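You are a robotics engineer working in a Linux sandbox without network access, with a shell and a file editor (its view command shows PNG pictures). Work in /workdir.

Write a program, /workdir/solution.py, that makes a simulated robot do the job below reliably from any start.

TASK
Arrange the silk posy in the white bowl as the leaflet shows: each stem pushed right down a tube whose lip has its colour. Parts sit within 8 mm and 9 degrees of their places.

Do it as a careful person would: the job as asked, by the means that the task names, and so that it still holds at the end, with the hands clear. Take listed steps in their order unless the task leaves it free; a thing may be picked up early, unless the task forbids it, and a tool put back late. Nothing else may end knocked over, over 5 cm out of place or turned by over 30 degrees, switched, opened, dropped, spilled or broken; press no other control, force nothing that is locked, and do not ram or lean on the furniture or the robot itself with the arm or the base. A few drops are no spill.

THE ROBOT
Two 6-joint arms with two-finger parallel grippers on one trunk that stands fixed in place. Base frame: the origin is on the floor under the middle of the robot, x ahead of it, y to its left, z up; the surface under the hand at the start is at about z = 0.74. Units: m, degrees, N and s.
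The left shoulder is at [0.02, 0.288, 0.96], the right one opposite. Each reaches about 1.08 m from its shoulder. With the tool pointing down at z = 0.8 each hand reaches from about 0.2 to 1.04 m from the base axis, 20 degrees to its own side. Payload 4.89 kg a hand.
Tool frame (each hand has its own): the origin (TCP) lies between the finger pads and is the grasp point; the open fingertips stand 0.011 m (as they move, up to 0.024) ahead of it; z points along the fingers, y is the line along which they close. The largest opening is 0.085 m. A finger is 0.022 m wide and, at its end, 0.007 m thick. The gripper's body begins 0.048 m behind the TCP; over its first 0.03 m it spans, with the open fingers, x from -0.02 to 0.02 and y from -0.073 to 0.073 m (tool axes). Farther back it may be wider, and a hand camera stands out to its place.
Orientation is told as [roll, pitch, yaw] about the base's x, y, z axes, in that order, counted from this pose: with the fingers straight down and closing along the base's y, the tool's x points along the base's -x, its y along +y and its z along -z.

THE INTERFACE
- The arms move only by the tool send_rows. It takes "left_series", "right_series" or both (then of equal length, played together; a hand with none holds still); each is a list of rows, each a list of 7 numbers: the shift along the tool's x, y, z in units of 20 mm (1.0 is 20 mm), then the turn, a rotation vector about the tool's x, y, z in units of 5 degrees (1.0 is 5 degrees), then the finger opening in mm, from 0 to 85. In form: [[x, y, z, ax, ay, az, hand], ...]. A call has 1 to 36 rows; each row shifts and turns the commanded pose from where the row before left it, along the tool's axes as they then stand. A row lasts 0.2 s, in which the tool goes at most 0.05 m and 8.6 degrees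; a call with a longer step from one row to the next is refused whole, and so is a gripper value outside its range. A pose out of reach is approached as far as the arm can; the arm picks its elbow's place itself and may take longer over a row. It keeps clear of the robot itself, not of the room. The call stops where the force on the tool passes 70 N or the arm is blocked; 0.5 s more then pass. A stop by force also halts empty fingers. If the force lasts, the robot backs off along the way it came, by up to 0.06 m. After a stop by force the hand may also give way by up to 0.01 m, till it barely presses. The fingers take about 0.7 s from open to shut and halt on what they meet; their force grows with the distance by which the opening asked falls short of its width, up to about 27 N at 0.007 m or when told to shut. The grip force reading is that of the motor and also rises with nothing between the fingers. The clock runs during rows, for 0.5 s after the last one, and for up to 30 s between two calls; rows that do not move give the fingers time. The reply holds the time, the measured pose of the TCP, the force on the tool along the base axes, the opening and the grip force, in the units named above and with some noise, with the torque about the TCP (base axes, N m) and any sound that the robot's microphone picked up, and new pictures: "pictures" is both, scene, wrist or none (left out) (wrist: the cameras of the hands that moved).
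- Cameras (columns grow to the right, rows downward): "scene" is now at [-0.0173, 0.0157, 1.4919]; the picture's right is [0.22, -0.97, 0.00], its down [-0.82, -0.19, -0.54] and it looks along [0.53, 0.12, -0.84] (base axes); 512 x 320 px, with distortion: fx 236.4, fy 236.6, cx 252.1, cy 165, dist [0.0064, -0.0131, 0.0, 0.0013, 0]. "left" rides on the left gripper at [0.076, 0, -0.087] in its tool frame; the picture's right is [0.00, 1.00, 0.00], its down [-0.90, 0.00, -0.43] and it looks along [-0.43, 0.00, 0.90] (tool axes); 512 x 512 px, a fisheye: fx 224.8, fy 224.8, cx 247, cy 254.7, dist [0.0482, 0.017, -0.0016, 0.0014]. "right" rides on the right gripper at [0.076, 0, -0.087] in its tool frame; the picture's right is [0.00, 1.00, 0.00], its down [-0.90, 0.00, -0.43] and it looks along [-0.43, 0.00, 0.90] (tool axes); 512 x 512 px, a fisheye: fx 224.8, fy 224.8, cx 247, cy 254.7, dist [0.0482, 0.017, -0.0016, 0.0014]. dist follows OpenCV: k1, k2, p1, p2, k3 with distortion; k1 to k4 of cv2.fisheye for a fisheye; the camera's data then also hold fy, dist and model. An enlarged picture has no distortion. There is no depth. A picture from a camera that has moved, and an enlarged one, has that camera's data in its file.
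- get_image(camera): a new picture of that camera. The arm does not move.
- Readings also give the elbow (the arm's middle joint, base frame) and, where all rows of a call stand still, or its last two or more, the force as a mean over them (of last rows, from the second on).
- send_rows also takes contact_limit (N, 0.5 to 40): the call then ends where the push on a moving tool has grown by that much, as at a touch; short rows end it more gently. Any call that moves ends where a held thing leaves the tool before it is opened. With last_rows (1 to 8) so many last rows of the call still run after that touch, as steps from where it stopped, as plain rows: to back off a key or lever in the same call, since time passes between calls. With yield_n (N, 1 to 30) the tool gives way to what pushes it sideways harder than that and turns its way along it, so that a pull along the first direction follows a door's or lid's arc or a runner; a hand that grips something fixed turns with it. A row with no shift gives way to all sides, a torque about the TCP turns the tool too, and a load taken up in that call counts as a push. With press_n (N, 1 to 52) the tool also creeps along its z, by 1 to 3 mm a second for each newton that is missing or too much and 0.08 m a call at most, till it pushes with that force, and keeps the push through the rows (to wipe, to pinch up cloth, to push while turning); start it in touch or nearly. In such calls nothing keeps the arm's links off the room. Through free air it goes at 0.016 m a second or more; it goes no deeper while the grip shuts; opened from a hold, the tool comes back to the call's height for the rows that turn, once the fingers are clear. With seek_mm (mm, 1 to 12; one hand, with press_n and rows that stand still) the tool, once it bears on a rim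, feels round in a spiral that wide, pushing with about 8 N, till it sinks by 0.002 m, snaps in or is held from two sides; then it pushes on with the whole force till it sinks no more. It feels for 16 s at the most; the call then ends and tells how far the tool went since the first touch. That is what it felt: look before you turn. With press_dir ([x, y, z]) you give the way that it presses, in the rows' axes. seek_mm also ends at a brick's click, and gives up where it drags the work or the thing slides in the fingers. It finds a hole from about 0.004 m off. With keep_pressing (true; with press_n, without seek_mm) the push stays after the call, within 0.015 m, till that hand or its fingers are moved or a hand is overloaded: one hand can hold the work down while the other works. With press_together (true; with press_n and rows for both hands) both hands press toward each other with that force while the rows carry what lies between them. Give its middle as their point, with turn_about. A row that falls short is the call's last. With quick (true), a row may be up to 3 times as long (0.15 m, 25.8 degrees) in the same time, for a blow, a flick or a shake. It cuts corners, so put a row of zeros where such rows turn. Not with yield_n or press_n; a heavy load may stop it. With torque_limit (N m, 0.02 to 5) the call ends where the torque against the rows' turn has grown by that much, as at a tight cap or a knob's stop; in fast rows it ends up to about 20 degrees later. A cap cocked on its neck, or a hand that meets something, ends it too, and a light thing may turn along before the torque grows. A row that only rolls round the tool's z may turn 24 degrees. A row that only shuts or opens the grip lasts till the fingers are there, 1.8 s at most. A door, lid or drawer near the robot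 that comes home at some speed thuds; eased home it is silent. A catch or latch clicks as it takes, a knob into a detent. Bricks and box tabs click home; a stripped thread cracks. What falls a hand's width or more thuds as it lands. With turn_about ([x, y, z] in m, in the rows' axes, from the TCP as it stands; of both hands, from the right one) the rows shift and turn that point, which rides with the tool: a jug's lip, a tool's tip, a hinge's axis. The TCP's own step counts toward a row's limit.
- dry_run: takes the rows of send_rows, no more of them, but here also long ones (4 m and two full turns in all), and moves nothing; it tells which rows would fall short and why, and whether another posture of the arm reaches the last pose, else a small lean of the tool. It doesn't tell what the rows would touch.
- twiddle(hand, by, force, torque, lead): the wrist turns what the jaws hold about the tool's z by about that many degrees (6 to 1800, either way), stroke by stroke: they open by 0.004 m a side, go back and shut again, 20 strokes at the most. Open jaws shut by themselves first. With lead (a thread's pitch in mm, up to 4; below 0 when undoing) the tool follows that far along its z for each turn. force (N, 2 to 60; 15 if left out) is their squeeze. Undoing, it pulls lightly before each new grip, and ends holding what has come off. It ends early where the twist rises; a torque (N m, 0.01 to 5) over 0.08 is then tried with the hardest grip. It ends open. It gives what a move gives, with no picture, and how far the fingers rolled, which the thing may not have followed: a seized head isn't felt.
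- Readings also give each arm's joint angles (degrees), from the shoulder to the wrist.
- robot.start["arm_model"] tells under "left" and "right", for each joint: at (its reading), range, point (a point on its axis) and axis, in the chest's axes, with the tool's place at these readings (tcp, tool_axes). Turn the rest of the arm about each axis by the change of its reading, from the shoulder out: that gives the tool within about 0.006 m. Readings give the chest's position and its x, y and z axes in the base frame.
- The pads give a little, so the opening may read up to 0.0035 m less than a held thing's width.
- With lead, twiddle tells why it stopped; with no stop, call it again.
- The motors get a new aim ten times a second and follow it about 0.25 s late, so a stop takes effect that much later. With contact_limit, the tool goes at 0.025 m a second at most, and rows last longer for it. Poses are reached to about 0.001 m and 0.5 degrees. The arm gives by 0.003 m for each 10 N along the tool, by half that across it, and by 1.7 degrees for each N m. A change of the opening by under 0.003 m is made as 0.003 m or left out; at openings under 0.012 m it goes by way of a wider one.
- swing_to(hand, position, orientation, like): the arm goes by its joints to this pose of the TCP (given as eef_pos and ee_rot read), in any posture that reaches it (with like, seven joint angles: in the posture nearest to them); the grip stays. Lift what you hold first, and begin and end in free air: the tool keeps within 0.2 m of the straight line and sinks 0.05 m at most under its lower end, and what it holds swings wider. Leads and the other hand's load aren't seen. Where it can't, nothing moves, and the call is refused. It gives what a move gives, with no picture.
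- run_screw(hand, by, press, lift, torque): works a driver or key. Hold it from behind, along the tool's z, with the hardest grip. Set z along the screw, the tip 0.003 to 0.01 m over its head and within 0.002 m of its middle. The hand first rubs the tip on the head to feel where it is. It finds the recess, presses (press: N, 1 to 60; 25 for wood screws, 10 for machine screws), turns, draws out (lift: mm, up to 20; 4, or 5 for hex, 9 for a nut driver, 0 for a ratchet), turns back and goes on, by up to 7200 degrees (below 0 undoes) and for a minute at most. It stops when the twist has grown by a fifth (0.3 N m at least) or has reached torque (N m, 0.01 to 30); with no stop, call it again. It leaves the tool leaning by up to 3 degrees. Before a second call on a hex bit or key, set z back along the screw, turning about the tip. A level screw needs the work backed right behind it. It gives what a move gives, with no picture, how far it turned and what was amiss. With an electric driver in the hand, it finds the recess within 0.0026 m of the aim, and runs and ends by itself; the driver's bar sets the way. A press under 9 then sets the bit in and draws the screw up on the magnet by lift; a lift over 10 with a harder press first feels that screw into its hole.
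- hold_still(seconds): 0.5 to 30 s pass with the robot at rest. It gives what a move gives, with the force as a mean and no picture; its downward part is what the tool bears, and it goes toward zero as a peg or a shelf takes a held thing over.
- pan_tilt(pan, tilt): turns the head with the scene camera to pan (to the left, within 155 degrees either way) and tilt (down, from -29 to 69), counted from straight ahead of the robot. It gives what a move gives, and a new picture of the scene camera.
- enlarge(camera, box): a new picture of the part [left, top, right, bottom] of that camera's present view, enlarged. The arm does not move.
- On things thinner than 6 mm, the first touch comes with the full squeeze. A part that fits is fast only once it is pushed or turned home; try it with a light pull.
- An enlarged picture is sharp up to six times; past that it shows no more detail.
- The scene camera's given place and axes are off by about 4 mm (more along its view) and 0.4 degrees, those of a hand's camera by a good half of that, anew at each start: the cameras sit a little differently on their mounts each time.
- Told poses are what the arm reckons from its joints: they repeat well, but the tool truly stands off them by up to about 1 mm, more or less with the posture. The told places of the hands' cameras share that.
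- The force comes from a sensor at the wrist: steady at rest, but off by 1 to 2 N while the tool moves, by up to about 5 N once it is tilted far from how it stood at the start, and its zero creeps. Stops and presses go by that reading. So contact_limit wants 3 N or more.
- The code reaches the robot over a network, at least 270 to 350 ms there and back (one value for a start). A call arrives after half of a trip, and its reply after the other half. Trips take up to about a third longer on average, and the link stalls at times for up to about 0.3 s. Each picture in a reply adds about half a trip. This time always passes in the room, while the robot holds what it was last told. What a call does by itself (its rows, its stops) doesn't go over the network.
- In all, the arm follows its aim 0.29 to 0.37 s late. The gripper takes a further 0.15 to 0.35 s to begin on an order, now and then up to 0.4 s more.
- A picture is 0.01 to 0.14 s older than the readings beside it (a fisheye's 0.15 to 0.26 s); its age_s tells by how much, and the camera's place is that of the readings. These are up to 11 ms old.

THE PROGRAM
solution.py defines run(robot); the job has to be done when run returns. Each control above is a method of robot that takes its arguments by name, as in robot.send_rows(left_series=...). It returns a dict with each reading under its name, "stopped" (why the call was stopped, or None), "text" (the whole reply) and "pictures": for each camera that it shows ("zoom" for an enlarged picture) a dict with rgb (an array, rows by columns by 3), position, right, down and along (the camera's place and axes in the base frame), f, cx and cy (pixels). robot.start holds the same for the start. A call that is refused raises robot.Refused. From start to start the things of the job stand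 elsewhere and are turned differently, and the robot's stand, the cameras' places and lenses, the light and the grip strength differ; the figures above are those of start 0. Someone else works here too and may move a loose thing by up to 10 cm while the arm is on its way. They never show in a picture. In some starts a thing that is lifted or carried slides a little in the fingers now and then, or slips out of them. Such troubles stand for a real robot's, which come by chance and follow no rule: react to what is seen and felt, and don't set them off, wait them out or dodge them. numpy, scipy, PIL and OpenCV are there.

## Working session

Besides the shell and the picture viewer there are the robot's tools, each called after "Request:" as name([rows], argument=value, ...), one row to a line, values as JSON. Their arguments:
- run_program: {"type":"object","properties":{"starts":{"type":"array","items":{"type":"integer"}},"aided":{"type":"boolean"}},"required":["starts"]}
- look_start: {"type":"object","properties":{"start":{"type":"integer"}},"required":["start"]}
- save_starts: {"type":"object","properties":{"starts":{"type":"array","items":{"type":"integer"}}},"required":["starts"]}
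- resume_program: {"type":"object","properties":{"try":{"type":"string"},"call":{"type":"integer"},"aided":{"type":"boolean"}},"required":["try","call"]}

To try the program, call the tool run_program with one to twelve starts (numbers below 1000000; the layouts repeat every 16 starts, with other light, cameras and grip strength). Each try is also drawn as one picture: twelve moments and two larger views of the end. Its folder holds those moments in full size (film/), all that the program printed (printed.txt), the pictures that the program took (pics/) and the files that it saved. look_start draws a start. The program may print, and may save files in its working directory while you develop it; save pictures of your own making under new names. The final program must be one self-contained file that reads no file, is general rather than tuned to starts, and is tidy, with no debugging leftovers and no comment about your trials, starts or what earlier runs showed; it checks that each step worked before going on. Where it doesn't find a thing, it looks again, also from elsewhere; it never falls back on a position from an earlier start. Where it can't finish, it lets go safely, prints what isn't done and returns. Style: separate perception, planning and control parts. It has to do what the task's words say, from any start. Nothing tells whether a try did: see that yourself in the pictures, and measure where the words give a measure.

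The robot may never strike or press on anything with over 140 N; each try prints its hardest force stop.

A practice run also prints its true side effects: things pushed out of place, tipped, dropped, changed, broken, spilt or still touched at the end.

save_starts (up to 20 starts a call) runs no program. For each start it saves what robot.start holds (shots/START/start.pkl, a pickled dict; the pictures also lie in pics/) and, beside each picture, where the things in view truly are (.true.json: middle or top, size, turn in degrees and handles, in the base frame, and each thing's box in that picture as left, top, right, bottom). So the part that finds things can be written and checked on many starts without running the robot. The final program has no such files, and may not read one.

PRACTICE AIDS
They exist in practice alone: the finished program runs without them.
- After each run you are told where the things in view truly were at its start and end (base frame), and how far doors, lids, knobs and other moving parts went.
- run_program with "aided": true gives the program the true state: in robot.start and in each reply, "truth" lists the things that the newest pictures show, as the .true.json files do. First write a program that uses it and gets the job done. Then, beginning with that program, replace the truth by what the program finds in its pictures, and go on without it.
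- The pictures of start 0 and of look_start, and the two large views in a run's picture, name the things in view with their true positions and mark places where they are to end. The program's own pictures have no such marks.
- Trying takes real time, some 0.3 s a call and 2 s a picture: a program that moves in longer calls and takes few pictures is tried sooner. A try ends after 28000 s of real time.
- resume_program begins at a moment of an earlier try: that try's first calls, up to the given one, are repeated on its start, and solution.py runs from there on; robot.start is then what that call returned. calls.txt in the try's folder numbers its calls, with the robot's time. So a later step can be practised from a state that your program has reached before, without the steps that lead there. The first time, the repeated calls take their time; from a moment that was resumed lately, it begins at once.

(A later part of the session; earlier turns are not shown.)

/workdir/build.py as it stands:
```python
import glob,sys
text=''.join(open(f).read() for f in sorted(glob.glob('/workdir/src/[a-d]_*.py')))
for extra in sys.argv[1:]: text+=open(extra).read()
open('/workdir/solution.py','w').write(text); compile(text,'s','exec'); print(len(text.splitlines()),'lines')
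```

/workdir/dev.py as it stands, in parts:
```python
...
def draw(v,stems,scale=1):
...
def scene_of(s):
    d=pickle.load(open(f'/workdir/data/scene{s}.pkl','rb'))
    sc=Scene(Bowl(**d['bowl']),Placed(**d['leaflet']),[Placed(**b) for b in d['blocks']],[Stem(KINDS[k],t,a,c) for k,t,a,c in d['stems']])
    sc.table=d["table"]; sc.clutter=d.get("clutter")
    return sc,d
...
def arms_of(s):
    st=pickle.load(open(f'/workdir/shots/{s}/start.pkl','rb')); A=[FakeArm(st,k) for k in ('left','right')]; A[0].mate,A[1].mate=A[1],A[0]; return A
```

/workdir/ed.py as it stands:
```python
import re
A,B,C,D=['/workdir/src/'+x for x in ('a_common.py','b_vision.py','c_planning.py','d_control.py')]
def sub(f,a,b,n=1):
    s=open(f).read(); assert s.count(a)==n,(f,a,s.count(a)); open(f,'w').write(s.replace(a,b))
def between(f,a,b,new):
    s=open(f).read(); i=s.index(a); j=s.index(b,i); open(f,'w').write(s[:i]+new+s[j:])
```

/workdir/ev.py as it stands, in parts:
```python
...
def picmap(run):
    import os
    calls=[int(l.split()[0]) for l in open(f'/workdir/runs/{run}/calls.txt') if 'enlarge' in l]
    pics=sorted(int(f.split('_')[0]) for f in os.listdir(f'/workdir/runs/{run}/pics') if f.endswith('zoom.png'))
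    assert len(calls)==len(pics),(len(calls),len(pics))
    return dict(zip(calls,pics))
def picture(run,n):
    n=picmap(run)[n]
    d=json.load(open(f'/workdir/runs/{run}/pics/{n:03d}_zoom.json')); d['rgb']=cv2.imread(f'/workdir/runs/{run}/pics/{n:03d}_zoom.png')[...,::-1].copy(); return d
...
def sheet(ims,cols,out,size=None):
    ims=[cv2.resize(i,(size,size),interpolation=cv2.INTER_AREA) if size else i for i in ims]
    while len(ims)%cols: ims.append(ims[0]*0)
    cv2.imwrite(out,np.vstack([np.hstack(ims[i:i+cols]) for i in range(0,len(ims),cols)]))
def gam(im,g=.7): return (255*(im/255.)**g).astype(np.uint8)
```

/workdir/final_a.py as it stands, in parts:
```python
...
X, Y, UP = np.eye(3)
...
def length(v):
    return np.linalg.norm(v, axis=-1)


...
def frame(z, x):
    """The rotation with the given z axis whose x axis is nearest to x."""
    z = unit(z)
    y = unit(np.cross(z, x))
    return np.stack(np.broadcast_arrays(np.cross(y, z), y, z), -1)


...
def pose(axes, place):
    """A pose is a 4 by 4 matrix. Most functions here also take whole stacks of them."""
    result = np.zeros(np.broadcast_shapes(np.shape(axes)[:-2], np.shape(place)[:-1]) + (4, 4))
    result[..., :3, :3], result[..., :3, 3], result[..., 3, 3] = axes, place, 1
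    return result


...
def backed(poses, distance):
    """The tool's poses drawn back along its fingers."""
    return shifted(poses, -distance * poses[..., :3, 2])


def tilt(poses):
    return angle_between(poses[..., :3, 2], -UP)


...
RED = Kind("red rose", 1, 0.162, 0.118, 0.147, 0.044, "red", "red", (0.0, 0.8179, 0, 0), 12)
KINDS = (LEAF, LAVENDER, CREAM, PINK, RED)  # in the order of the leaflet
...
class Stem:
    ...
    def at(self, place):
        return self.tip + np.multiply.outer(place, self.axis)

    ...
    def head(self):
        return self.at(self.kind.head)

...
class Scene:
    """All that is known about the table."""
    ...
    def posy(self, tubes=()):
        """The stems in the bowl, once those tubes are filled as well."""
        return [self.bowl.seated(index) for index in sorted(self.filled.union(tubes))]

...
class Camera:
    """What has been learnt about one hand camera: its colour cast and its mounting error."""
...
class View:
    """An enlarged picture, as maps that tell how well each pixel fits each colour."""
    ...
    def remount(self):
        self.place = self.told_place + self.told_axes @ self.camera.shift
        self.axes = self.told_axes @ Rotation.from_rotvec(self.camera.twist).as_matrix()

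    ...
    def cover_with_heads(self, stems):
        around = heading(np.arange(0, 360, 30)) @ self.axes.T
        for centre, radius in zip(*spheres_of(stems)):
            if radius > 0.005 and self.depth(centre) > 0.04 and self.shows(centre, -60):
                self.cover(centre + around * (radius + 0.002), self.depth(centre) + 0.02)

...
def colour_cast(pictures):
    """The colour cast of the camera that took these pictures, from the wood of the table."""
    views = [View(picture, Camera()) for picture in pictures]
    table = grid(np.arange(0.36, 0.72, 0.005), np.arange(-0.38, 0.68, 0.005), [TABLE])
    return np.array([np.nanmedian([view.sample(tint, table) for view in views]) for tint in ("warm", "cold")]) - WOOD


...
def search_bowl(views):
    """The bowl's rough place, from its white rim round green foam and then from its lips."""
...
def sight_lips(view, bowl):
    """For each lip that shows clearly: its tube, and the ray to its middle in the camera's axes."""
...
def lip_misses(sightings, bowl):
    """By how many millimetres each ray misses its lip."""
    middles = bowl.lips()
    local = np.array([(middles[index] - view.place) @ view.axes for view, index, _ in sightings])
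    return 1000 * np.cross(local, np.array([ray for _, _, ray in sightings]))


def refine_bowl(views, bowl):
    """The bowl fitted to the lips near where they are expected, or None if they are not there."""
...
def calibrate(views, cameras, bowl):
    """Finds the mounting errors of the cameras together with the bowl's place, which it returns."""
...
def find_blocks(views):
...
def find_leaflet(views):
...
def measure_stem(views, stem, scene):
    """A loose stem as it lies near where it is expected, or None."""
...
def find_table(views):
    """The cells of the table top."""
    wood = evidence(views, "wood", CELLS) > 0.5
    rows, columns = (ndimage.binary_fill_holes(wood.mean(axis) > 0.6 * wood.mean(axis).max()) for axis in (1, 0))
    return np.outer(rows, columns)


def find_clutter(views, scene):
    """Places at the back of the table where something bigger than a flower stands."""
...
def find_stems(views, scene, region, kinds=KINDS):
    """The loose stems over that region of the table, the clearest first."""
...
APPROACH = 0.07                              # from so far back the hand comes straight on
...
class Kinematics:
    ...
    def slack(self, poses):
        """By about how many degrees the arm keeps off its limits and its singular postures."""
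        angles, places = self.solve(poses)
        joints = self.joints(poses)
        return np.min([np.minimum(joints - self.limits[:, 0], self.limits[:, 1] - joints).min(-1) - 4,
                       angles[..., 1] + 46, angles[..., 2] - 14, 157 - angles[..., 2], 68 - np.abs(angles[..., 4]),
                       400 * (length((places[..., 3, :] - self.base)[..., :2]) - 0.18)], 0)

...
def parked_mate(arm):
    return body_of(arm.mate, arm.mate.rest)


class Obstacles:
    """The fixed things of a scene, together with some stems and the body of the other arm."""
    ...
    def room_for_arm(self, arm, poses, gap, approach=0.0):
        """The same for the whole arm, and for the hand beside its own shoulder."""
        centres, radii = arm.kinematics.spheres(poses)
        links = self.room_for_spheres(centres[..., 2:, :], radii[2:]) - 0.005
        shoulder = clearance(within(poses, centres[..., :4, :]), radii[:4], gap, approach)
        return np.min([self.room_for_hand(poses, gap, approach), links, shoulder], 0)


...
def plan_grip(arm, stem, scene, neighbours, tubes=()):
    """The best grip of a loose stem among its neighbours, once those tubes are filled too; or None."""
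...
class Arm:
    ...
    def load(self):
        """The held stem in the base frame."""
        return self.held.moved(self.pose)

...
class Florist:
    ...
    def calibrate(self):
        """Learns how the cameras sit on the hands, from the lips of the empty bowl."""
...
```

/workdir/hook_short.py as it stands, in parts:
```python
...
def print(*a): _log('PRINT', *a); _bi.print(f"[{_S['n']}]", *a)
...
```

```bash
cd /workdir && export OMP_NUM_THREADS=1 && cat t10.py all.sh ev.py && cat > t38.py <<'EOF'
import dev
from dev import *
sc,d=scene_of(7); A=arms_of(7)
rose=min(sc.loose,key=lambda s:length(s.at(.09)-[.498,.231,.751])); red=[s for s in sc.loose if s.kind is RED][0]
print(rose.kind.name,rose.tip.round(3),rose.head.round(3),red.tip.round(3),red.head.round(3),sc.bowl)
for n in (0,4,8,12,15):
    sc.filled=set(range(n))
    for arm in A:
        fixed=Obstacles(sc,sc.posy(),parked_mate(arm)); loose=Obstacles(sc,[red],solid=False)
        for f in (plan_lift,plan_push):
            g=f(arm,rose,fixed,loose)
            print(n,arm.side,f.__name__,g and (round(g.cost,1),g.pose[:3,3].round(3),round(tilt(g.pose)),'slack',arm.kinematics.slack(np.array([g.pose,backed(g.pose,APPROACH)])).round(1),g.away.round(2)))
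EOF
python3 t38.py; grep -l . runs/*start{7,23,39}/dev.txt 2>/dev/null | while read f; do echo $f; grep -n "PUSH\|PUT DOWN\|GRIP.*pink" $f | cut -c1-190; done
```

```text
from dev import *
import dev
def desc(g):
    h=g.stem.moved(np.linalg.inv(g.pose)); sl=np.degrees(np.arctan2(-h.axis[0],-h.axis[2])); pl=-h.tip[0]/h.axis[0]; d=h.tip[2]+pl*h.axis[2]
    return f'{"H" if is_by_head(h) else "s"} cost {g.cost:.1f} pl {pl*1000:.0f} sl {sl:.0f} d {d*1000:.1f} gap {g.gap*1000:.0f} tilt {tilt(g.pose):.0f} lift {angle_between(g.away,UP):.0f}'
def sim(s,verbose=False):
    sc,d=scene_of(s); A=arms_of(s); t0=time.time(); worst=0; tl=[]; ex=[]; ed=[]
    def other(a): return A[1-A.index(a)]
    def go(a,goal,tag):
        o=other(a); w=plan_way(a,goal,Obstacles(sc,sc.posy()+sc.loose+([o.held.moved(o.pose)] if o.held else []),body_of(o,o.pose)))
        if w is None: pickle.dump((a.side,a.pose,a.gap,a.held and (KINDS.index(a.held.kind),a.held.tip,a.held.axis),goal,sc.filled,[(KINDS.index(x.kind),x.tip,x.axis) for x in sc.loose]),open(f'/tmp/way{s}.pkl','wb'))
        if w is None: print(s,'  NO WAY',tag,a.side,a.pose[:3,3].round(2),goal[:3,3].round(2))
        elif verbose and len(w)>1: print('    way',tag,len(w))
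        if a.held and tag in ('meet','down') and w:
            H=np.vstack([carried(a.kinematics.between(p,q,.04),a.held.head[None])[:,0] for p,q in zip([a.pose]+w,w)]); ex.append((length((H-sc.bowl.centre)[:,:2])<.11).mean()); ins=CELL*ndimage.distance_transform_edt(sc.table)[cell_of(H)]; ed.append((ins<.03).mean())
        a.pose=goal
    for n in range(26):
        if not sc.next_kind(): break
        t1=time.time(); g=plan_job(A,sc); worst=max(worst,time.time()-t1)
        if g is None: print(s,'  STUCK',sc.next_kind().name,[x.head.round(3) for x in sc.loose if x.kind is sc.next_kind()]); break
        if g.pushes: print(s,'PUSH',g.stem.kind.name,g.stem.head.round(3),g.arm.side,round(g.cost,1),g.away.round(2),tilt(g.pose).round()); g.stem.tip=g.stem.tip+(PUSH-.007)*g.away; continue
        a=g.arm; b=other(a); st=g.stem; aside=st.kind is not sc.next_kind() or not is_of_use(st.moved(np.linalg.inv(g.pose)))
        if verbose or g.cost>6: print(s,'aside' if aside else 'take',st.kind.name,st.head.round(3),a.side,desc(g))
        go(b,b.rest,'park'); a.gap=g.gap; go(a,backed(g.pose,APPROACH),'pick')
        a.held=st.moved(np.linalg.inv(g.pose)); sc.loose.remove(st); a.pose=shifted(g.pose,g.away*LIFT); a.gap=st.kind.width if is_by_head(a.held) else .004
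        if not aside:
            m=plan_meeting(a,sc)
            if m is None: print(s,'  NO MEETING',desc(g)); aside=True
            else:
                go(a,m[0],'meet'); b.gap=WIDE; go(b,m[1],'view')
                if verbose: print('    meet',a.held.moved(a.pose).head.round(2),tilt(m).round())
                if not is_ready(a.held):
                    t=plan_take(a,sc)
                    if t is None: print(s,'  NO TAKE',desc(g)); aside=True
                    else:
                        b.gap=t.gap; go(b,backed(t.pose,APPROACH),'take'); b.pose=t.pose; b.held=t.stem.moved(np.linalg.inv(t.pose)); b.gap=st.kind.width; a.held=None; a.pose=backed(a.pose,.09); a.gap=WIDE; a,b=b,a
                go(b,b.rest,'park2')
        if not aside:
            p=plan_insertion(a,a.held,sc)
            if p is None: print(s,'  NO INSERT',a.side,sc.free_tubes(st.kind),desc(g)); aside=True
            else:
                se=sc.bowl.seated(p[0]); P=tool_poses(a.held,se,np.array([p[1]]))[0]; go(a,shifted(P,se.axis*(TUBE_DEPTH+HOVER)+UP*.04),'insert'); tl.append(int(tilt(P)))
                if verbose: print('    insert',a.side,p,tilt(P).round(),Obstacles(sc,sc.posy()+sc.loose).room_for_hand(P,st.kind.width+RELEASE,APPROACH).round(4),a.kinematics.slack(P).round())
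                a.pose=backed(P,APPROACH); a.held=None; sc.filled.add(p[0])
        if aside:
            t1=time.time(); P=plan_put_down(a,sc); worst=max(worst,time.time()-t1)
            if P is None: print(s,'  NO PUT DOWN'); break
            go(a,shifted(P,UP*APPROACH),'down'); x=a.held.moved(P); verbose and print(s,'   put at',x.head.round(3),x.tip.round(3),tilt(P).round()); x.tip[2]=TABLE+STICK_RADIUS; sc.loose.append(x); a.held=None; a.pose=backed(P,APPROACH)
    print(s,'filled',len(sc.filled),'time',round(time.time()-t0),'worst',round(worst,1),'over bowl %.2f edge %.2f'%(np.mean(ex),np.mean(ed)),'tilts',*tl)
if __name__=='__main__':
    for s in map(int,sys.argv[1:]): sim(s,len(sys.argv)==2)
python3 $1 0 1 2 3 4 5 6 7 > o1.txt 2>&1 & python3 $1 8 9 10 11 12 13 14 15 > o2.txt 2>&1; wait; cat o1.txt o2.txt
from dev import *
import json
def events(run): return pickle.load(open(f'/workdir/runs/{run}/events.pkl','rb'))
@cache
def picmap(run):
    import os
    calls=[int(l.split()[0]) for l in open(f'/workdir/runs/{run}/calls.txt') if 'enlarge' in l]
    pics=sorted(int(f.split('_')[0]) for f in os.listdir(f'/workdir/runs/{run}/pics') if f.endswith('zoom.png'))
    assert len(calls)==len(pics),(len(calls),len(pics))
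    return dict(zip(calls,pics))
def picture(run,n):
    n=picmap(run)[n]
    d=json.load(open(f'/workdir/runs/{run}/pics/{n:03d}_zoom.json')); d['rgb']=cv2.imread(f'/workdir/runs/{run}/pics/{n:03d}_zoom.png')[...,::-1].copy(); return d
def st_(x): return x and Stem(KINDS[x[0]],x[1],x[2],x[3])
def view_of(run,e):
    a=e['state']['arms'][e['side']=='right']; p=picture(run,e['n']); v=View(p,Camera(**a['cam'])); v.rgb=p['rgb']; v.n=e['n']; v.side=e['side']
    for b in e['state']['arms']: v.cover_with_hand(b['pose'],b['opening'])
    if e['state']['filled']: v.cover_with_heads([Bowl(**e['state']['bowl']).seated(i) for i in e['state']['filled']])
    return v
def sheet(ims,cols,out,size=None):
    ims=[cv2.resize(i,(size,size),interpolation=cv2.INTER_AREA) if size else i for i in ims]
    while len(ims)%cols: ims.append(ims[0]*0)
    cv2.imwrite(out,np.vstack([np.hstack(ims[i:i+cols]) for i in range(0,len(ims),cols)]))
def gam(im,g=.7): return (255*(im/255.)**g).astype(np.uint8)
pink rose [0.525 0.296 0.742] [0.476 0.175 0.758] [0.725 0.465 0.744] [0.606 0.381 0.762] Bowl(x=np.float64(0.5697593702631424), y=np.float64(0.14811844920706752), yaw=np.float64(9.33922170740146))
0 left plan_lift (np.float64(4.5), array([0.485, 0.226, 0.77 ]), 30, 'slack', array([10.3,  5. ]), array([-0.21,  0.36,  0.91]))
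0 left plan_push (np.float64(7.8), array([0.456, 0.147, 0.773]), 30, 'slack', array([14.1,  9.4]), array([0.2 , 0.98, 0.  ]))
0 right plan_lift (np.float64(4.5), array([0.485, 0.226, 0.77 ]), 30, 'slack', array([10.5,  7.6]), array([0.  , 0.41, 0.91]))
0 right plan_push (np.float64(7.8), array([0.456, 0.147, 0.773]), 30, 'slack', array([41.1, 40.4]), array([0.2 , 0.98, 0.  ]))
4 left plan_lift (np.float64(4.5), array([0.485, 0.226, 0.77 ]), 30, 'slack', array([10.3,  5. ]), array([-0.21,  0.36,  0.91]))
4 left plan_push (np.float64(10.7), array([0.441, 0.16 , 0.769]), 45, 'slack', array([ 5.5, -5.2]), array([0.53, 0.85, 0.  ]))
4 right plan_lift (np.float64(4.5), array([0.485, 0.226, 0.77 ]), 30, 'slack', array([10.5,  7.6]), array([0.  , 0.41, 0.91]))
4 right plan_push (np.float64(10.3), array([0.442, 0.155, 0.769]), 45, 'slack', array([23.7, 23.2]), array([0.37, 0.93, 0.  ]))
8 left plan_lift (np.float64(10.3), array([0.485, 0.225, 0.771]), 38, 'slack', array([10.1,  6.1]), array([-0.36,  0.21,  0.91]))
8 left plan_push (np.float64(44.2), array([0.441, 0.16 , 0.769]), 45, 'slack', array([ 5.5, -5.2]), array([0.53, 0.85, 0.  ]))
8 right plan_lift (np.float64(10.6), array([0.485, 0.225, 0.771]), 38, 'slack', array([34.9, 23.1]), array([-0.36,  0.21,  0.91]))
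8 right plan_push (np.float64(25.1), array([0.442, 0.155, 0.769]), 45, 'slack', array([23.7, 23.2]), array([0.37, 0.93, 0.  ]))
12 left plan_lift (np.float64(10.3), array([0.485, 0.225, 0.771]), 38, 'slack', array([10.1,  6.1]), array([-0.36,  0.21,  0.91]))
12 left plan_push (np.float64(44.2), array([0.441, 0.16 , 0.769]), 45, 'slack', array([ 5.5, -5.2]), array([0.53, 0.85, 0.  ]))
12 right plan_lift (np.float64(10.6), array([0.485, 0.225, 0.771]), 38, 'slack', array([34.9, 23.1]), array([-0.36,  0.21,  0.91]))
12 right plan_push (np.float64(25.1), array([0.442, 0.155, 0.769]), 45, 'slack', array([23.7, 23.2]), array([0.37, 0.93, 0.  ]))
15 left plan_lift (np.float64(10.3), array([0.485, 0.225, 0.771]), 38, 'slack', array([10.1,  6.1]), array([-0.36,  0.21,  0.91]))
15 left plan_push (np.float64(44.2), array([0.441, 0.16 , 0.769]), 45, 'slack', array([ 5.5, -5.2]), array([0.53, 0.85, 0.  ]))
15 right plan_lift (np.float64(10.6), array([0.485, 0.225, 0.771]), 38, 'slack', array([34.9, 23.1]), array([-0.36,  0.21,  0.91]))
15 right plan_push (np.float64(25.1), array([0.442, 0.155, 0.769]), 45, 'slack', array([23.7, 23.2]), array([0.37, 0.93, 0.  ]))
runs/016_start23/dev.txt
50:[ 140  327.6] PUT DOWN right
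67:[ 182  428.7] GRIP left pink rose [0.477 0.178 0.759] pl 81.5 sl 82.0 side -0.0 at [-1.4, -0.0, 22.3] score 0.63 gap 0.014 cost 3.7 tilt 30
71:[ 188  443.4] PUT DOWN left
212:[ 483 1145.0] GRIP left pink rose [0.348 0.27  0.757] pl 70.9 sl 82.0 side -0.0 at [-0.9, -0.0, 18.4] score 0.63 gap 0.02 cost 0.6 tilt 1
218:[ 493 1171.5] GRIP right pink rose [0.438 0.3   0.912] pl 129.1 sl 20.0 side 0.0 at [0.6, -0.0, 11.8] score 0.79 gap 0.062 cost 0.0 tilt 39
231:[ 522 1231.1] GRIP right pink rose [ 0.549 -0.037  0.761] pl 70.6 sl 82.0 side -0.0 at [-0.6, -0.0, 15.9] score 0.67 gap 0.02 cost 0.1 tilt 0
237:[ 532 1258.4] GRIP left pink rose [ 0.518 -0.122  0.908] pl 129.1 sl 20.0 side 0.0 at [0.6, 0.0, 11.8] score 0.85 gap 0.062 cost 0.0 tilt 39
250:[ 561 1324.8] GRIP right pink rose [ 0.317 -0.081  0.761] pl 70.6 sl 82.0 side 0.0 at [-0.6, 0.0, 15.9] score 0.76 gap 0.02 cost 0.1 tilt 0
256:[ 571 1356.3] GRIP left pink rose [ 0.517 -0.121  0.909] pl 129.1 sl 20.0 side 0.0 at [0.6, 0.0, 11.8] score 0.85 gap 0.062 cost 0.0 tilt 39
269:[ 600 1416.5] GRIP left pink rose [0.567 0.285 0.758] pl 91.2 sl -82.0 side -0.0 at [1.2, 0.0, 20.3] score 0.69 gap 0.02 cost 2.9 tilt 20
275:[ 610 1441.2] GRIP right pink rose [0.441 0.299 0.91 ] pl 129.1 sl 20.0 side -0.0 at [0.6, -0.0, 11.8] score 0.83 gap 0.062 cost 0.0 tilt 47
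runs/022_start39/dev.txt
72:[ 168  432.9] PUT DOWN left
251:[ 548 1335.0] GRIP right pink rose [ 0.552 -0.037  0.758] pl 80.6 sl 82.0 side -0.0 at [-0.6, -0.0, 15.9] score 0.66 gap 0.02 cost 0.3 tilt 1
258:[ 559 1360.0] GRIP left pink rose [ 0.519 -0.119  0.91 ] pl 129.1 sl 20.0 side -0.0 at [0.6, -0.0, 11.8] score 0.87 gap 0.062 cost 0.0 tilt 37
272:[ 589 1436.3] GRIP right pink rose [ 0.319 -0.082  0.759] pl 80.6 sl 82.0 side -0.0 at [-0.6, -0.0, 15.9] score 0.69 gap 0.02 cost 0.9 tilt 1
279:[ 600 1464.5] GRIP left pink rose [ 0.519 -0.122  0.91 ] pl 129.1 sl 20.0 side -0.0 at [0.6, -0.0, 11.8] score 0.86 gap 0.062 cost 0.0 tilt 36
293:[ 630 1532.8] GRIP left pink rose [0.569 0.28  0.76 ] pl 81.2 sl -82.0 side 0.0 at [1.2, 0.0, 20.3] score 0.66 gap 0.02 cost 2.4 tilt 20
300:[ 641 1558.3] GRIP right pink rose [0.44  0.301 0.91 ] pl 129.1 sl 20.0 side -0.0 at [0.6, -0.0, 11.8] score 0.82 gap 0.062 cost 0.0 tilt 49
314:[ 673 1642.7] GRIP right pink rose [0.478 0.178 0.759] pl 89.4 sl -94.0 side 0.0 at [-0.6, 0.0, 20.5] score 0.61 gap 0.01 cost 7.8 tilt 41
321:[ 684 1671.0] GRIP left pink rose [0.443 0.42  0.914] pl 129.1 sl 20.0 side -0.0 at [0.6, 0.0, 11.8] score 0.81 gap 0.062 cost 0.0 tilt 38
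329:[ 696 1701.5] PUT DOWN left
335:[ 737 1784.8] GRIP right pink rose [ 0.357 -0.016  0.758] pl 80.6 sl 82.0 side -0.0 at [-0.6, -0.0, 15.9] score 0.76 gap 0.02 cost 0.6 tilt 1
342:[ 748 1812.9] GRIP left pink rose [ 0.519 -0.062  0.911] pl 129.1 sl 20.0 side -0.0 at [0.6, 0.0, 11.8] score 0.86 gap 0.062 cost 0.0 tilt 36
```

```bash
cd /workdir && export OMP_NUM_THREADS=1 && cat > t39.py <<'EOF'
from ev import *
import sys
run=sys.argv[1]; start=int(run.split('start')[1])
pm=picmap(run); ns=sorted(pm)
first=[picture(run,n) for n in ns[:12]]; cams=[Camera(cast=colour_cast(first[:6])),Camera(cast=colour_cast(first[6:]))]
S=[View(p,cams[i//6]) for i,p in enumerate(first)]
sc=Scene(); sc.bowl=search_bowl(S)
C=[View(picture(run,n),cams[1 if i<4 else 0]) for i,n in enumerate(ns[12:20])]
sc.bowl=calibrate(C,cams,sc.bowl)
for v in S: v.remount()
sc.bowl=refine_bowl(S,sc.bowl); sc.table,sc.leaflet,sc.blocks=find_table(S),find_leaflet(S),find_blocks(S); sc.clutter=find_clutter(S,sc)
found=find_stems(S,sc,ndimage.binary_dilation(sc.table,iterations=12))
sc.loose=[stem for kind in KINDS for stem in [s for s in found if s.kind is kind][:kind.count]]
print(sc.bowl)
for s in found: print(s.kind.name,s.tip.round(3),s.head.round(3),round(s.score,2),s in sc.loose)
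pickle.dump(dict(bowl=vars(sc.bowl),leaflet=vars(sc.leaflet),blocks=[vars(b) for b in sc.blocks],stems=[(KINDS.index(x.kind),x.tip,x.axis,x.score) for x in sc.loose],table=sc.table,clutter=sc.clutter,cams=[vars(c) for c in cams]),open(f'data/scene{start}.pkl','wb'))
A=arms_of(start%16)
rose=min(sc.loose,key=lambda s:length(s.at(.09)-[.498,.231,.751]))
for n in (0,4,8,12):
    print(n,[(lambda g:g and (round(g.cost,1),g.pushes))(plan_grip(a,rose,sc,[],range(n))) for a in A])
EOF
python3 t39.py 034_start55; ls runs/*/dry.pkl; python3 - <<'EOF'
import pickle,glob,re,collections
for f in glob.glob('/workdir/runs/*/dry.pkl'):
    D=pickle.load(open(f,'rb')); c=collections.Counter(re.sub(r'[-\d.]+','#',str(d[-1]))[:170] for d in D); print(f,len(D))
    for k,v in c.most_common(12): print('  ',v,k)
EOF
cat > dbg.py <<'EOF'


def run(robot):
    s = robot.start
    print(s["text"][:1500])
    r = robot.dry_run(right_series=[[0,0,-1,0,0,0,5],[0,0,1,0,0,0,5],[0,0,1,0,0,0,5]])
    print({k:v for k,v in r.items()})
EOF
python3 build.py dbg.py
```

```text
runs/011_start4/dry.pkl
runs/011_start5/dry.pkl
runs/015_start11/dry.pkl
runs/015_start4/dry.pkl
/workdir/runs/015_start11/dry.pkl 900
   878 every row is in reach
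   7 left hand would fall short: row # (row #: the arm would meet the robot's body; short by # m and # degrees; no clear posture reaches the last pose from here; it does with 
   4 right hand would fall short: row # (row #: the arm would meet the robot's body; short by # m and # degrees; no clear posture reaches the last pose from here; it does with
   3 left hand would fall short: row #, # (row #: the arm would meet the robot's body; short by # m and # degrees; no clear posture reaches the last pose from here; it does wi
   2 right hand would fall short: row #, # (row #: the arm would meet the robot's body; short by # m and # degrees; no clear posture reaches the last pose from here; it does w
   1 right hand would fall short: row #, #, # (row #: the arm would meet the robot's body; short by # m and # degrees; no clear posture reaches the last pose from here; it doe
   1 left hand would fall short: row #, #, #, # (row #: the arm would meet the robot's body; short by # m and # degrees; no clear posture reaches the last pose from here; it d
   1 right hand would fall short: row #, #, #, #, #, # (row #: the arm would meet the robot's body; short by # m and # degrees; no clear posture reaches the last pose from her
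   1 right hand would fall short: row # (row #: the arm would meet the robot's body; short by # m and # degrees; another posture of the arm reaches the last pose)
   1 left hand would fall short: row #, #, # (row #: the arm would meet the robot's body; short by # m and # degrees; no clear posture reaches the last pose from here; it does
   1 right hand would fall short: row # (row #: the arm would meet the robot's body; short by # m and # degrees; no clear posture reaches the last pose from here)
/workdir/runs/011_start5/dry.pkl 700
   363 every row is in reach
   124 left hand would fall short: row # (row #: the arm would meet the other arm; short by # m and # degrees; another posture of the arm reaches the last pose)
   114 right hand would fall short: row # (row #: the arm would meet the other arm; short by # m and # degrees; another posture of the arm reaches the last pose)
   29 right hand would fall short: row # (row #: the arm would meet the other arm; short by # m and # degrees; no clear posture reaches the last pose from here; it does with th
   22 left hand would fall short: row # (row #: the arm would meet the other arm; short by # m and # degrees; no clear posture reaches the last pose from here; it does with the
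   18 right hand would fall short: row # (row #: the arm would meet the other arm; short by # m and # degrees; no clear posture reaches the last pose from here)
   15 left hand would fall short: row # (row #: the arm would meet the other arm; short by # m and # degrees; no clear posture reaches the last pose from here)
   7 left hand would fall short: row # (row #: the arm would meet the other arm; short by # m and # degrees; another posture of the arm reaches the last pose)
right hand would
   2 left hand would fall short: row # (row #: the arm would meet the robot's body; short by # m and # degrees; no clear posture reaches the last pose from here)
   2 right hand would fall short: row # (row #: the arm would meet the robot's body; short by # m and # degrees; no clear posture reaches the last pose from here; it does with
   1 left hand would fall short: row #, # (row #: the arm would meet the robot's body; short by # m and # degrees; another posture of the arm reaches the last pose)
   1 right hand would fall short: row #, # (row #: the arm would meet the other arm; short by # m and # degrees; no clear posture reaches the last pose from here; it does with
/workdir/runs/011_start4/dry.pkl 700
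   333 every row is in reach
   144 right hand would fall short: row # (row #: the arm would meet the other arm; short by # m and # degrees; another posture of the arm reaches the last pose)
   120 left hand would fall short: row # (row #: the arm would meet the other arm; short by # m and # degrees; another posture of the arm reaches the last pose)
   38 right hand would fall short: row # (row #: the arm would meet the other arm; short by # m and # degrees; no clear posture reaches the last pose from here; it does with th
   25 right hand would fall short: row # (row #: the arm would meet the other arm; short by # m and # degrees; no clear posture reaches the last pose from here)
   21 left hand would fall short: row # (row #: the arm would meet the other arm; short by # m and # degrees; no clear posture reaches the last pose from here)
   12 left hand would fall short: row # (row #: the arm would meet the other arm; short by # m and # degrees; no clear posture reaches the last pose from here; it does with the
   3 left hand would fall short: row # (row #: the arm would meet the other arm; short by # m and # degrees; another posture of the arm reaches the last pose)
right hand would
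   1 left hand would fall short: row #, # (row #: the arm would meet the other arm; short by # m and # degrees; no clear posture reaches the last pose from here; it does with 
   1 left hand would fall short: row # (row #: the arm would meet the robot's body; short by # m and # degrees; no clear posture reaches the last pose from here)
   1 left hand would fall short: row # (row #: the arm would meet the robot's body; short by # m and # degrees; another posture of the arm reaches the last pose)
   1 left hand would fall short: row # (row #: the arm would meet the robot's body; short by # m and # degrees; no clear posture reaches the last pose from here; it does with 
/workdir/runs/015_start4/dry.pkl 900
   880 every row is in reach
   7 right hand would fall short: row # (row #: the arm would meet the robot's body; short by # m and # degrees; no clear posture reaches the last pose from here; it does with
   5 left hand would fall short: row #, # (row #: the arm would meet the robot's body; short by # m and # degrees; no clear posture reaches the last pose from here; it does wi
   4 left hand would fall short: row # (row #: the arm would meet the robot's body; short by # m and # degrees; no clear posture reaches the last pose from here; it does with 
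   2 right hand would fall short: row #, #, # (row #: the arm would meet the robot's body; short by # m and # degrees; no clear posture reaches the last pose from here; it doe
   1 right hand would fall short: row #, # (row #: the arm would meet the robot's body; short by # m and # degrees; no clear posture reaches the last pose from here; it does w
   1 left hand would fall short: row #, #, #, #, #, # (row #: the arm would meet the robot's body; short by # m and # degrees; no clear posture reaches the last pose from here
1897 linesTraceback (most recent call last):
  File "/workdir/t39.py", line 11, in <module>
    sc.bowl=refine_bowl(S,sc.bowl); sc.table,sc.leaflet,sc.blocks=find_table(S),find_leaflet(S),find_blocks(S); sc.clutter=find_clutter(S,sc)
                                                                                                                           ~~~~~~~~~~~~^^^^^^
  File "/workdir/src/b_vision.py", line 445, in find_clutter
    behind = ndimage.binary_erosion(scene.table.any(0), iterations=5) & (CELLS[..., 0] > scene.bowl.x + 0.16)
                                                                                         ^^^^^^^^^^^^
AttributeError: 'NoneType' object has no attribute 'x'
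```

Request:
resume_program(try="034_start55", call=758)

```text
start 55: the program ran to its end; ended at 1849 s after 1 calls; force stops 0; side effects: none; picture: runs/036_start55/film.png
truly, at the start (base frame, m): posy bowl middle [0.57, 0.149, 0.779], turned -81.0 degrees; leaf sprig middle [0.711, 0.554, 0.752], turned -164.0 degrees; leaf sprig middle [0.375, -0.263, 0.75], turned -126.0 degrees; leaf sprig middle [0.393, 0.285, 0.75], turned 64.0 degrees; leaf sprig middle [0.45, -0.318, 0.75], turned 154.0 degrees; lavender stem middle [0.391, 0.394, 0.808], turned -90.0 degrees; lavender stem middle [0.42, -0.237, 0.808], turned 5.0 degrees; lavender stem middle [0.463, 0.544, 0.808], turned 90.0 degrees; lavender stem middle [0.476, -0.084, 0.808], turned -177.0 degrees; cream rose middle [0.456, 0.317, 0.751], turned 97.0 degrees; cream rose middle [0.511, -0.075, 0.78], turned -25.0 degrees; cream rose middle [0.328, 0.541, 0.751], turned -3.0 degrees; cream rose middle [0.389, 0.088, 0.752], turned 116.0 degrees; pink rose middle [0.498, 0.231, 0.751], turned 160.0 degrees; pink rose middle [0.323, -0.023, 0.751], turned -2.0 degrees; pink rose middle [0.626, 0.289, 0.752], turned -80.0 degrees
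truly, at the end (base frame, m): posy bowl middle [0.569, 0.149, 0.779], turned -81.0 degrees; leaf sprig middle [0.554, 0.23, 0.836], turned -177.0 degrees; leaf sprig middle [0.489, 0.134, 0.836], turned -87.0 degrees; leaf sprig middle [0.65, 0.165, 0.835], turned 68.0 degrees; leaf sprig middle [0.579, 0.067, 0.835], turned -140.0 degrees; lavender stem middle [0.495, 0.203, 0.834], turned -90.0 degrees; lavender stem middle [0.643, 0.096, 0.834], turned 61.0 degrees; lavender stem middle [0.622, 0.223, 0.834], turned -170.0 degrees; lavender stem middle [0.515, 0.076, 0.834], turned 175.0 degrees; cream rose middle [0.617, 0.114, 0.844], turned -44.0 degrees; cream rose middle [0.52, 0.184, 0.844], turned -119.0 degrees; cream rose middle [0.534, 0.101, 0.844], turned -72.0 degrees; cream rose middle [0.603, 0.198, 0.844], turned -117.0 degrees; pink rose middle [0.498, 0.231, 0.751], turned 160.0 degrees; pink rose middle [0.562, 0.188, 0.856], turned -30.0 degrees; pink rose middle [0.576, 0.11, 0.856], turned -164.0 degrees
t: 1848.0
left_eef_pos: [0.4188, 0.62, 1.0804]
left_ee_rot: [0.1, -0.2, 0.1]
left_contact_force: [-0.2, -0.6, 0.0]
left_moment: [0.1, -0.06, 0.01]
left_finger_gap: 0.0852
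left_finger_force: 0.1
left_joint angles: [-48.2, -13.8, 0.0, 111.2, 97.6, 89.9, -48.1]
left_elbow: [-0.002, 0.34, 1.373]
right_eef_pos: [0.3964, 0.1424, 0.829]
right_ee_rot: [-43.2, -0.5, 67.7]
right_contact_force: [2.5, 0.0, 0.9]
right_moment: [0.02, 0.42, -0.01]
right_finger_gap: 0.0043
right_finger_force: 0.1
right_joint angles: [61.8, 40.0, 0.0, 97.8, 143.9, 132.9, -8.1]
right_elbow: [0.1829, -0.1759, 1.2851]
right hand out of reach, approached as far as the arm can: row 19 (row 19: the arm would meet the other arm; short by 0.033 m and 2.0 degrees)
right joints allow a turn about the tool's z of: [180.0, -160.0]
chest position: [0.0001, 0.0002, 0.9598]
chest axes: [[1.0, 0.0001, -0.0001], [-0.0001, 1.0, 0.0001], [0.0001, -0.0001, 1.0]]
head pan, tilt: [11.0, 55.5]
{'stopped': None, 'text': 'right hand would fall short: row 1 (row 1: the arm would meet the other arm; short by 0.017 m and 0.0 degrees; another posture of the arm reaches the last pose)', 'right hand would fall short': 'row 1 (row 1: the arm would meet the other arm; short by 0.017 m and 0.0 degrees; another posture of the arm reaches the last pose)', 'pictures': {}}
```

```bash
cd /workdir && cp final_a.py solution.py && export OMP_NUM_THREADS=1 && python3 - <<'EOF'
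from ed import *
sub('t39.py','sc.bowl=refine_bowl(S,sc.bowl);','print(sc.bowl,[len(sight_lips(v,sc.bowl)) for v in S],[len(sight_lips(v,sc.bowl)) for v in C],[c.cast for c in cams]); sc.bowl=refine_bowl(S,sc.bowl) or sc.bowl;')
EOF
python3 t39.py 034_start55; python3 - <<'EOF'
from dev import *
sc,d=scene_of(7); A=arms_of(7); R=A[1]
P=pose(Rotation.from_euler('xyz',[-43.2,-.5,67.7],degrees=True).as_matrix()@frame(-UP,-X),np.array([0.3964,0.1424,0.829]))
O=Obstacles(sc,body=parked_mate(R),solid=False)
for b in (-.07,-.04,0,.02): print(b,O.room_for_arm(R,backed(P,b),.004).round(3))
EOF
```

```text
Bowl(x=np.float64(0.5689139536651093), y=np.float64(0.14929913726056826), yaw=np.float64(9.357872215034975)) [0, 2, 12, 16, 0, 0, 0, 6, 15, 16, 1, 0] [16, 17, 16, 17, 17, 17, 17, 17] [array([ 0.02765033, -0.08133819]), array([ 0.04479113, -0.10223066])]
Bowl(x=np.float64(0.5689139536651093), y=np.float64(0.14929913726056826), yaw=np.float64(9.357872215034975))
cream rose [0.33  0.603 0.747] [0.319 0.493 0.76 ] 0.8 True
leaf sprig [ 0.482 -0.266  0.742] [ 0.434 -0.346  0.758] 0.79 True
pink rose [ 0.665 -0.094  0.744] [ 0.55  -0.035  0.762] 0.79 True
pink rose [0.693 0.303 0.742] [0.565 0.281 0.76 ] 0.76 True
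red rose [0.722 0.468 0.743] [0.603 0.384 0.762] 0.76 True
leaf sprig [0.332 0.306 0.744] [0.419 0.272 0.762] 0.74 True
leaf sprig [0.727 0.499 0.745] [0.7   0.588 0.761] 0.74 True
cream rose [ 0.522 -0.016  0.765] [ 0.501 -0.121  0.794] 0.73 True
cream rose [0.332 0.062 0.742] [0.43  0.111 0.76 ] 0.73 True
cream rose [0.392 0.309 0.742] [0.5   0.325 0.76 ] 0.71 True
leaf sprig [ 0.427 -0.29   0.742] [ 0.347 -0.242  0.758] 0.7 True
pink rose [0.328 0.049 0.743] [ 0.318 -0.08   0.761] 0.69 True
pink rose [0.521 0.298 0.742] [0.472 0.177 0.761] 0.61 True
lavender stem [ 0.474 -0.083  0.748] [ 0.474 -0.083  0.843] 0.58 True
lavender stem [0.46  0.546 0.748] [0.46  0.546 0.843] 0.57 True
lavender stem [0.389 0.395 0.748] [0.389 0.395 0.843] 0.54 True
lavender stem [ 0.42  -0.235  0.748] [ 0.42  -0.235  0.843] 0.53 True
leaf sprig [0.673 0.654 0.742] [0.696 0.576 0.792] 0.32 False
0 [(np.float64(2.5), False), (np.float64(2.6), False)]
4 [(np.float64(3.3), False), (np.float64(3.3), False)]
8 [(np.float64(6.5), False), (np.float64(6.8), False)]
12 [(np.float64(6.5), False), (np.float64(6.8), False)]
-0.07 0.028
-0.04 0.01
0 -0.007
0.02 -0.012
```

```bash
cd /workdir && export OMP_NUM_THREADS=1 && cat > t40.py <<'EOF'
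from ev import *
import sys
for run in sys.argv[1:]:
    pm=picmap(run); ns=sorted(pm)
    first=[picture(run,n) for n in ns[:12]]; cams=[Camera(cast=colour_cast(first[:6])),Camera(cast=colour_cast(first[6:]))]
    S=[View(p,cams[i//6]) for i,p in enumerate(first)]
    b=search_bowl(S)
    C=[View(picture(run,n),cams[1 if i<4 else 0]) for i,n in enumerate(ns[12:20])]
    b=calibrate(C,cams,b)
    for v in S: v.remount()
    print(run,np.round([b.x,b.y,b.yaw],4),refine_bowl(S,b) is not None,[np.round(c.shift*1000,1).tolist() for c in cams],[np.round(np.degrees(c.twist),2).tolist() for c in cams])
    for tag,V in (('S',S),('C',C)):
        print('  ',tag,*[f'{i}:{np.round(np.median(lip_misses(s,b),0)[:2],1).tolist()}' for i,v in enumerate(V) if len(s:=sight_lips(v,b))>3])
EOF
python3 t40.py 034_start55 034_start54 034_start53 034_start52 034_start51 034_start50
```

```text
034_start55 [0.5689 0.1493 9.3579] False [[-0.2, 5.0, -3.6], [-3.2, 1.5, -2.5]] [[1.12, -0.04, 0.14], [-0.58, 0.19, 0.0]]
   S 2:[2.4, 0.1] 3:[2.1, -0.1] 7:[-1.2, 0.7] 8:[-0.3, -0.1] 9:[0.2, -0.2]
   C 0:[0.0, -0.0] 1:[-0.7, 0.1] 2:[0.6, -0.2] 3:[0.0, 0.2] 4:[-0.2, 0.1] 5:[-0.2, 0.6] 6:[0.4, -0.0] 7:[0.0, -0.5]
034_start54 [ 0.5355  0.1353 11.5432] True [[-0.4, -0.9, 2.8], [1.9, -0.3, 1.6]] [[0.16, 0.22, 0.0], [0.18, -0.1, 0.09]]
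   S 2:[0.8, -0.1] 3:[0.4, 0.4] 7:[-0.7, -1.0] 8:[-0.2, -0.7] 9:[0.1, 0.4]
   C 0:[-0.0, 0.1] 1:[-1.1, -0.1] 2:[0.6, -0.3] 3:[0.3, 0.4] 4:[-0.0, -0.1] 5:[-0.5, 0.8] 6:[0.5, -0.3] 7:[0.1, -0.3]
034_start53 [ 0.5526  0.1744 -0.284 ] True [[0.5, 1.2, -0.7], [0.9, -1.1, 3.1]] [[-0.08, 0.11, -0.04], [-0.19, -0.31, 0.29]]
   S 1:[0.8, -0.5] 2:[0.7, -0.3] 3:[0.5, 0.1] 7:[-1.3, -1.4] 8:[-0.7, -0.7] 9:[-0.4, -0.0]
   C 0:[-0.0, 0.1] 1:[-0.4, -0.3] 2:[0.6, 0.0] 3:[-0.1, 0.3] 4:[-0.0, -0.1] 5:[-0.8, 0.2] 6:[0.3, 0.1] 7:[0.3, -0.4]
034_start52 [  0.5962   0.1165 -42.1501] True [[2.6, -0.5, -3.2], [-0.8, 1.5, -0.4]] [[0.06, -0.52, -0.27], [0.19, 0.77, 0.21]]
   S 2:[0.1, -2.3] 3:[0.8, -1.4] 7:[-0.4, 0.9] 8:[-0.0, 0.7] 9:[0.3, 0.6] 10:[0.1, 1.5]
   C 0:[-0.1, -0.1] 1:[0.9, 0.2] 2:[-0.8, 0.4] 3:[0.1, -0.6] 4:[-0.1, 0.1] 5:[0.6, -0.7] 6:[-1.0, 0.1] 7:[0.3, 0.4]
034_start51 [ 0.5792  0.1077 24.2086] True [[0.4, -1.9, -0.7], [0.1, 1.4, -0.5]] [[0.18, 0.73, 0.11], [-0.15, -0.19, -0.12]]
   S 2:[-0.4, 1.5] 3:[-0.3, 0.7] 7:[0.1, 0.0] 8:[0.2, -0.1] 9:[-0.0, -0.3] 10:[-0.0, -0.6]
   C 0:[-0.0, 0.0] 1:[-0.5, -0.0] 2:[0.3, -0.2] 3:[0.1, 0.1] 4:[-0.1, -0.1] 5:[-0.3, 0.4] 6:[0.3, -0.2] 7:[0.0, -0.0]
034_start50 [ 0.5532  0.1733 -0.2512] True [[0.6, -0.1, -0.0], [-0.7, -0.2, 2.4]] [[-0.1, -0.21, -0.11], [0.1, 0.14, 0.28]]
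   S 1:[0.6, -1.3] 2:[0.8, -0.6] 3:[1.2, -0.2] 7:[-0.7, 0.8] 8:[0.0, 0.3] 9:[0.5, 1.2]
   C 0:[-0.1, -0.1] 1:[0.4, 0.2] 2:[-0.3, 0.1] 3:[-0.0, -0.4] 4:[-0.1, 0.1] 5:[0.4, -0.3] 6:[-0.5, 0.1] 7:[0.0, 0.1]
```

```bash
cd /workdir && export OMP_NUM_THREADS=1 && cat > t41.py <<'EOF'
from ev import *
run='034_start55'; sc,d=scene_of(55); A=arms_of(7); cams=[Camera(**c) for c in d['cams']]
rose=min(sc.loose,key=lambda s:length(s.at(.09)-[.498,.231,.751])); red=[s for s in sc.loose if s.kind is RED][0]
sc.loose=[rose,red]; sc.filled=set(range(15)); ims=[]
for ns,c in (((752,754,756),1),((788,791,793),1),((825,827,829),0)):
  for c in (0,1):
    V=[]
    for n in ns:
        p=picture(run,n); v=View(p,cams[c]); v.rgb=p['rgb']; v.cover_with_heads(sc.posy()); V.append(v)
    s=measure_stem(V,rose,sc); print(ns,c,s.tip.round(4),s.head.round(4),round(s.score,2),s.at(.0725).round(4))
    if c==1: ims+=[gam(draw(v,[s])) for v in V]
    for arm in A:
        fixed=Obstacles(sc,sc.posy(),parked_mate(arm)); loose=Obstacles(sc,[red],solid=False)
        print('   ',arm.side,[(lambda g:g and round(float(g.cost),1))(f(arm,s,fixed,loose)) for f in (plan_lift,plan_push)])
sheet(ims,3,'/tmp/a.png',400)
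EOF
python3 t41.py
```

```text
(752, 754, 756) 0 [0.5242 0.2978 0.7423] [0.4761 0.1768 0.7572] 0.83 [0.4976 0.2308 0.7506]
    left [11.7, 42.8]
    right [12.0, 25.6]
(752, 754, 756) 1 [0.5254 0.3012 0.7423] [0.4782 0.1807 0.7621] 0.69 [0.4993 0.2345 0.7533]
    left [5.5, 49.9]
    right [5.8, 85.7]
(788, 791, 793) 0 [0.5241 0.2976 0.7423] [0.4759 0.1764 0.7546] 0.75 [0.4974 0.2305 0.7491]
    left [None, 35.6]
    right [None, 19.7]
(788, 791, 793) 1 [0.5279 0.3007 0.7446] [0.4796 0.1803 0.7624] 0.69 [0.5012 0.2341 0.7544]
    left [5.3, 55.3]
    right [5.6, 89.5]
(825, 827, 829) 0 [0.5246 0.2976 0.7423] [0.4763 0.1768 0.7576] 0.82 [0.4979 0.2307 0.7508]
    left [11.2, 43.9]
    right [11.5, 26.1]
(825, 827, 829) 1 [0.5262 0.3018 0.743 ] [0.4781 0.1813 0.7612] 0.67 [0.4996 0.2351 0.753 ]
    left [5.8, 47.5]
    right [6.1, 83.2]
```

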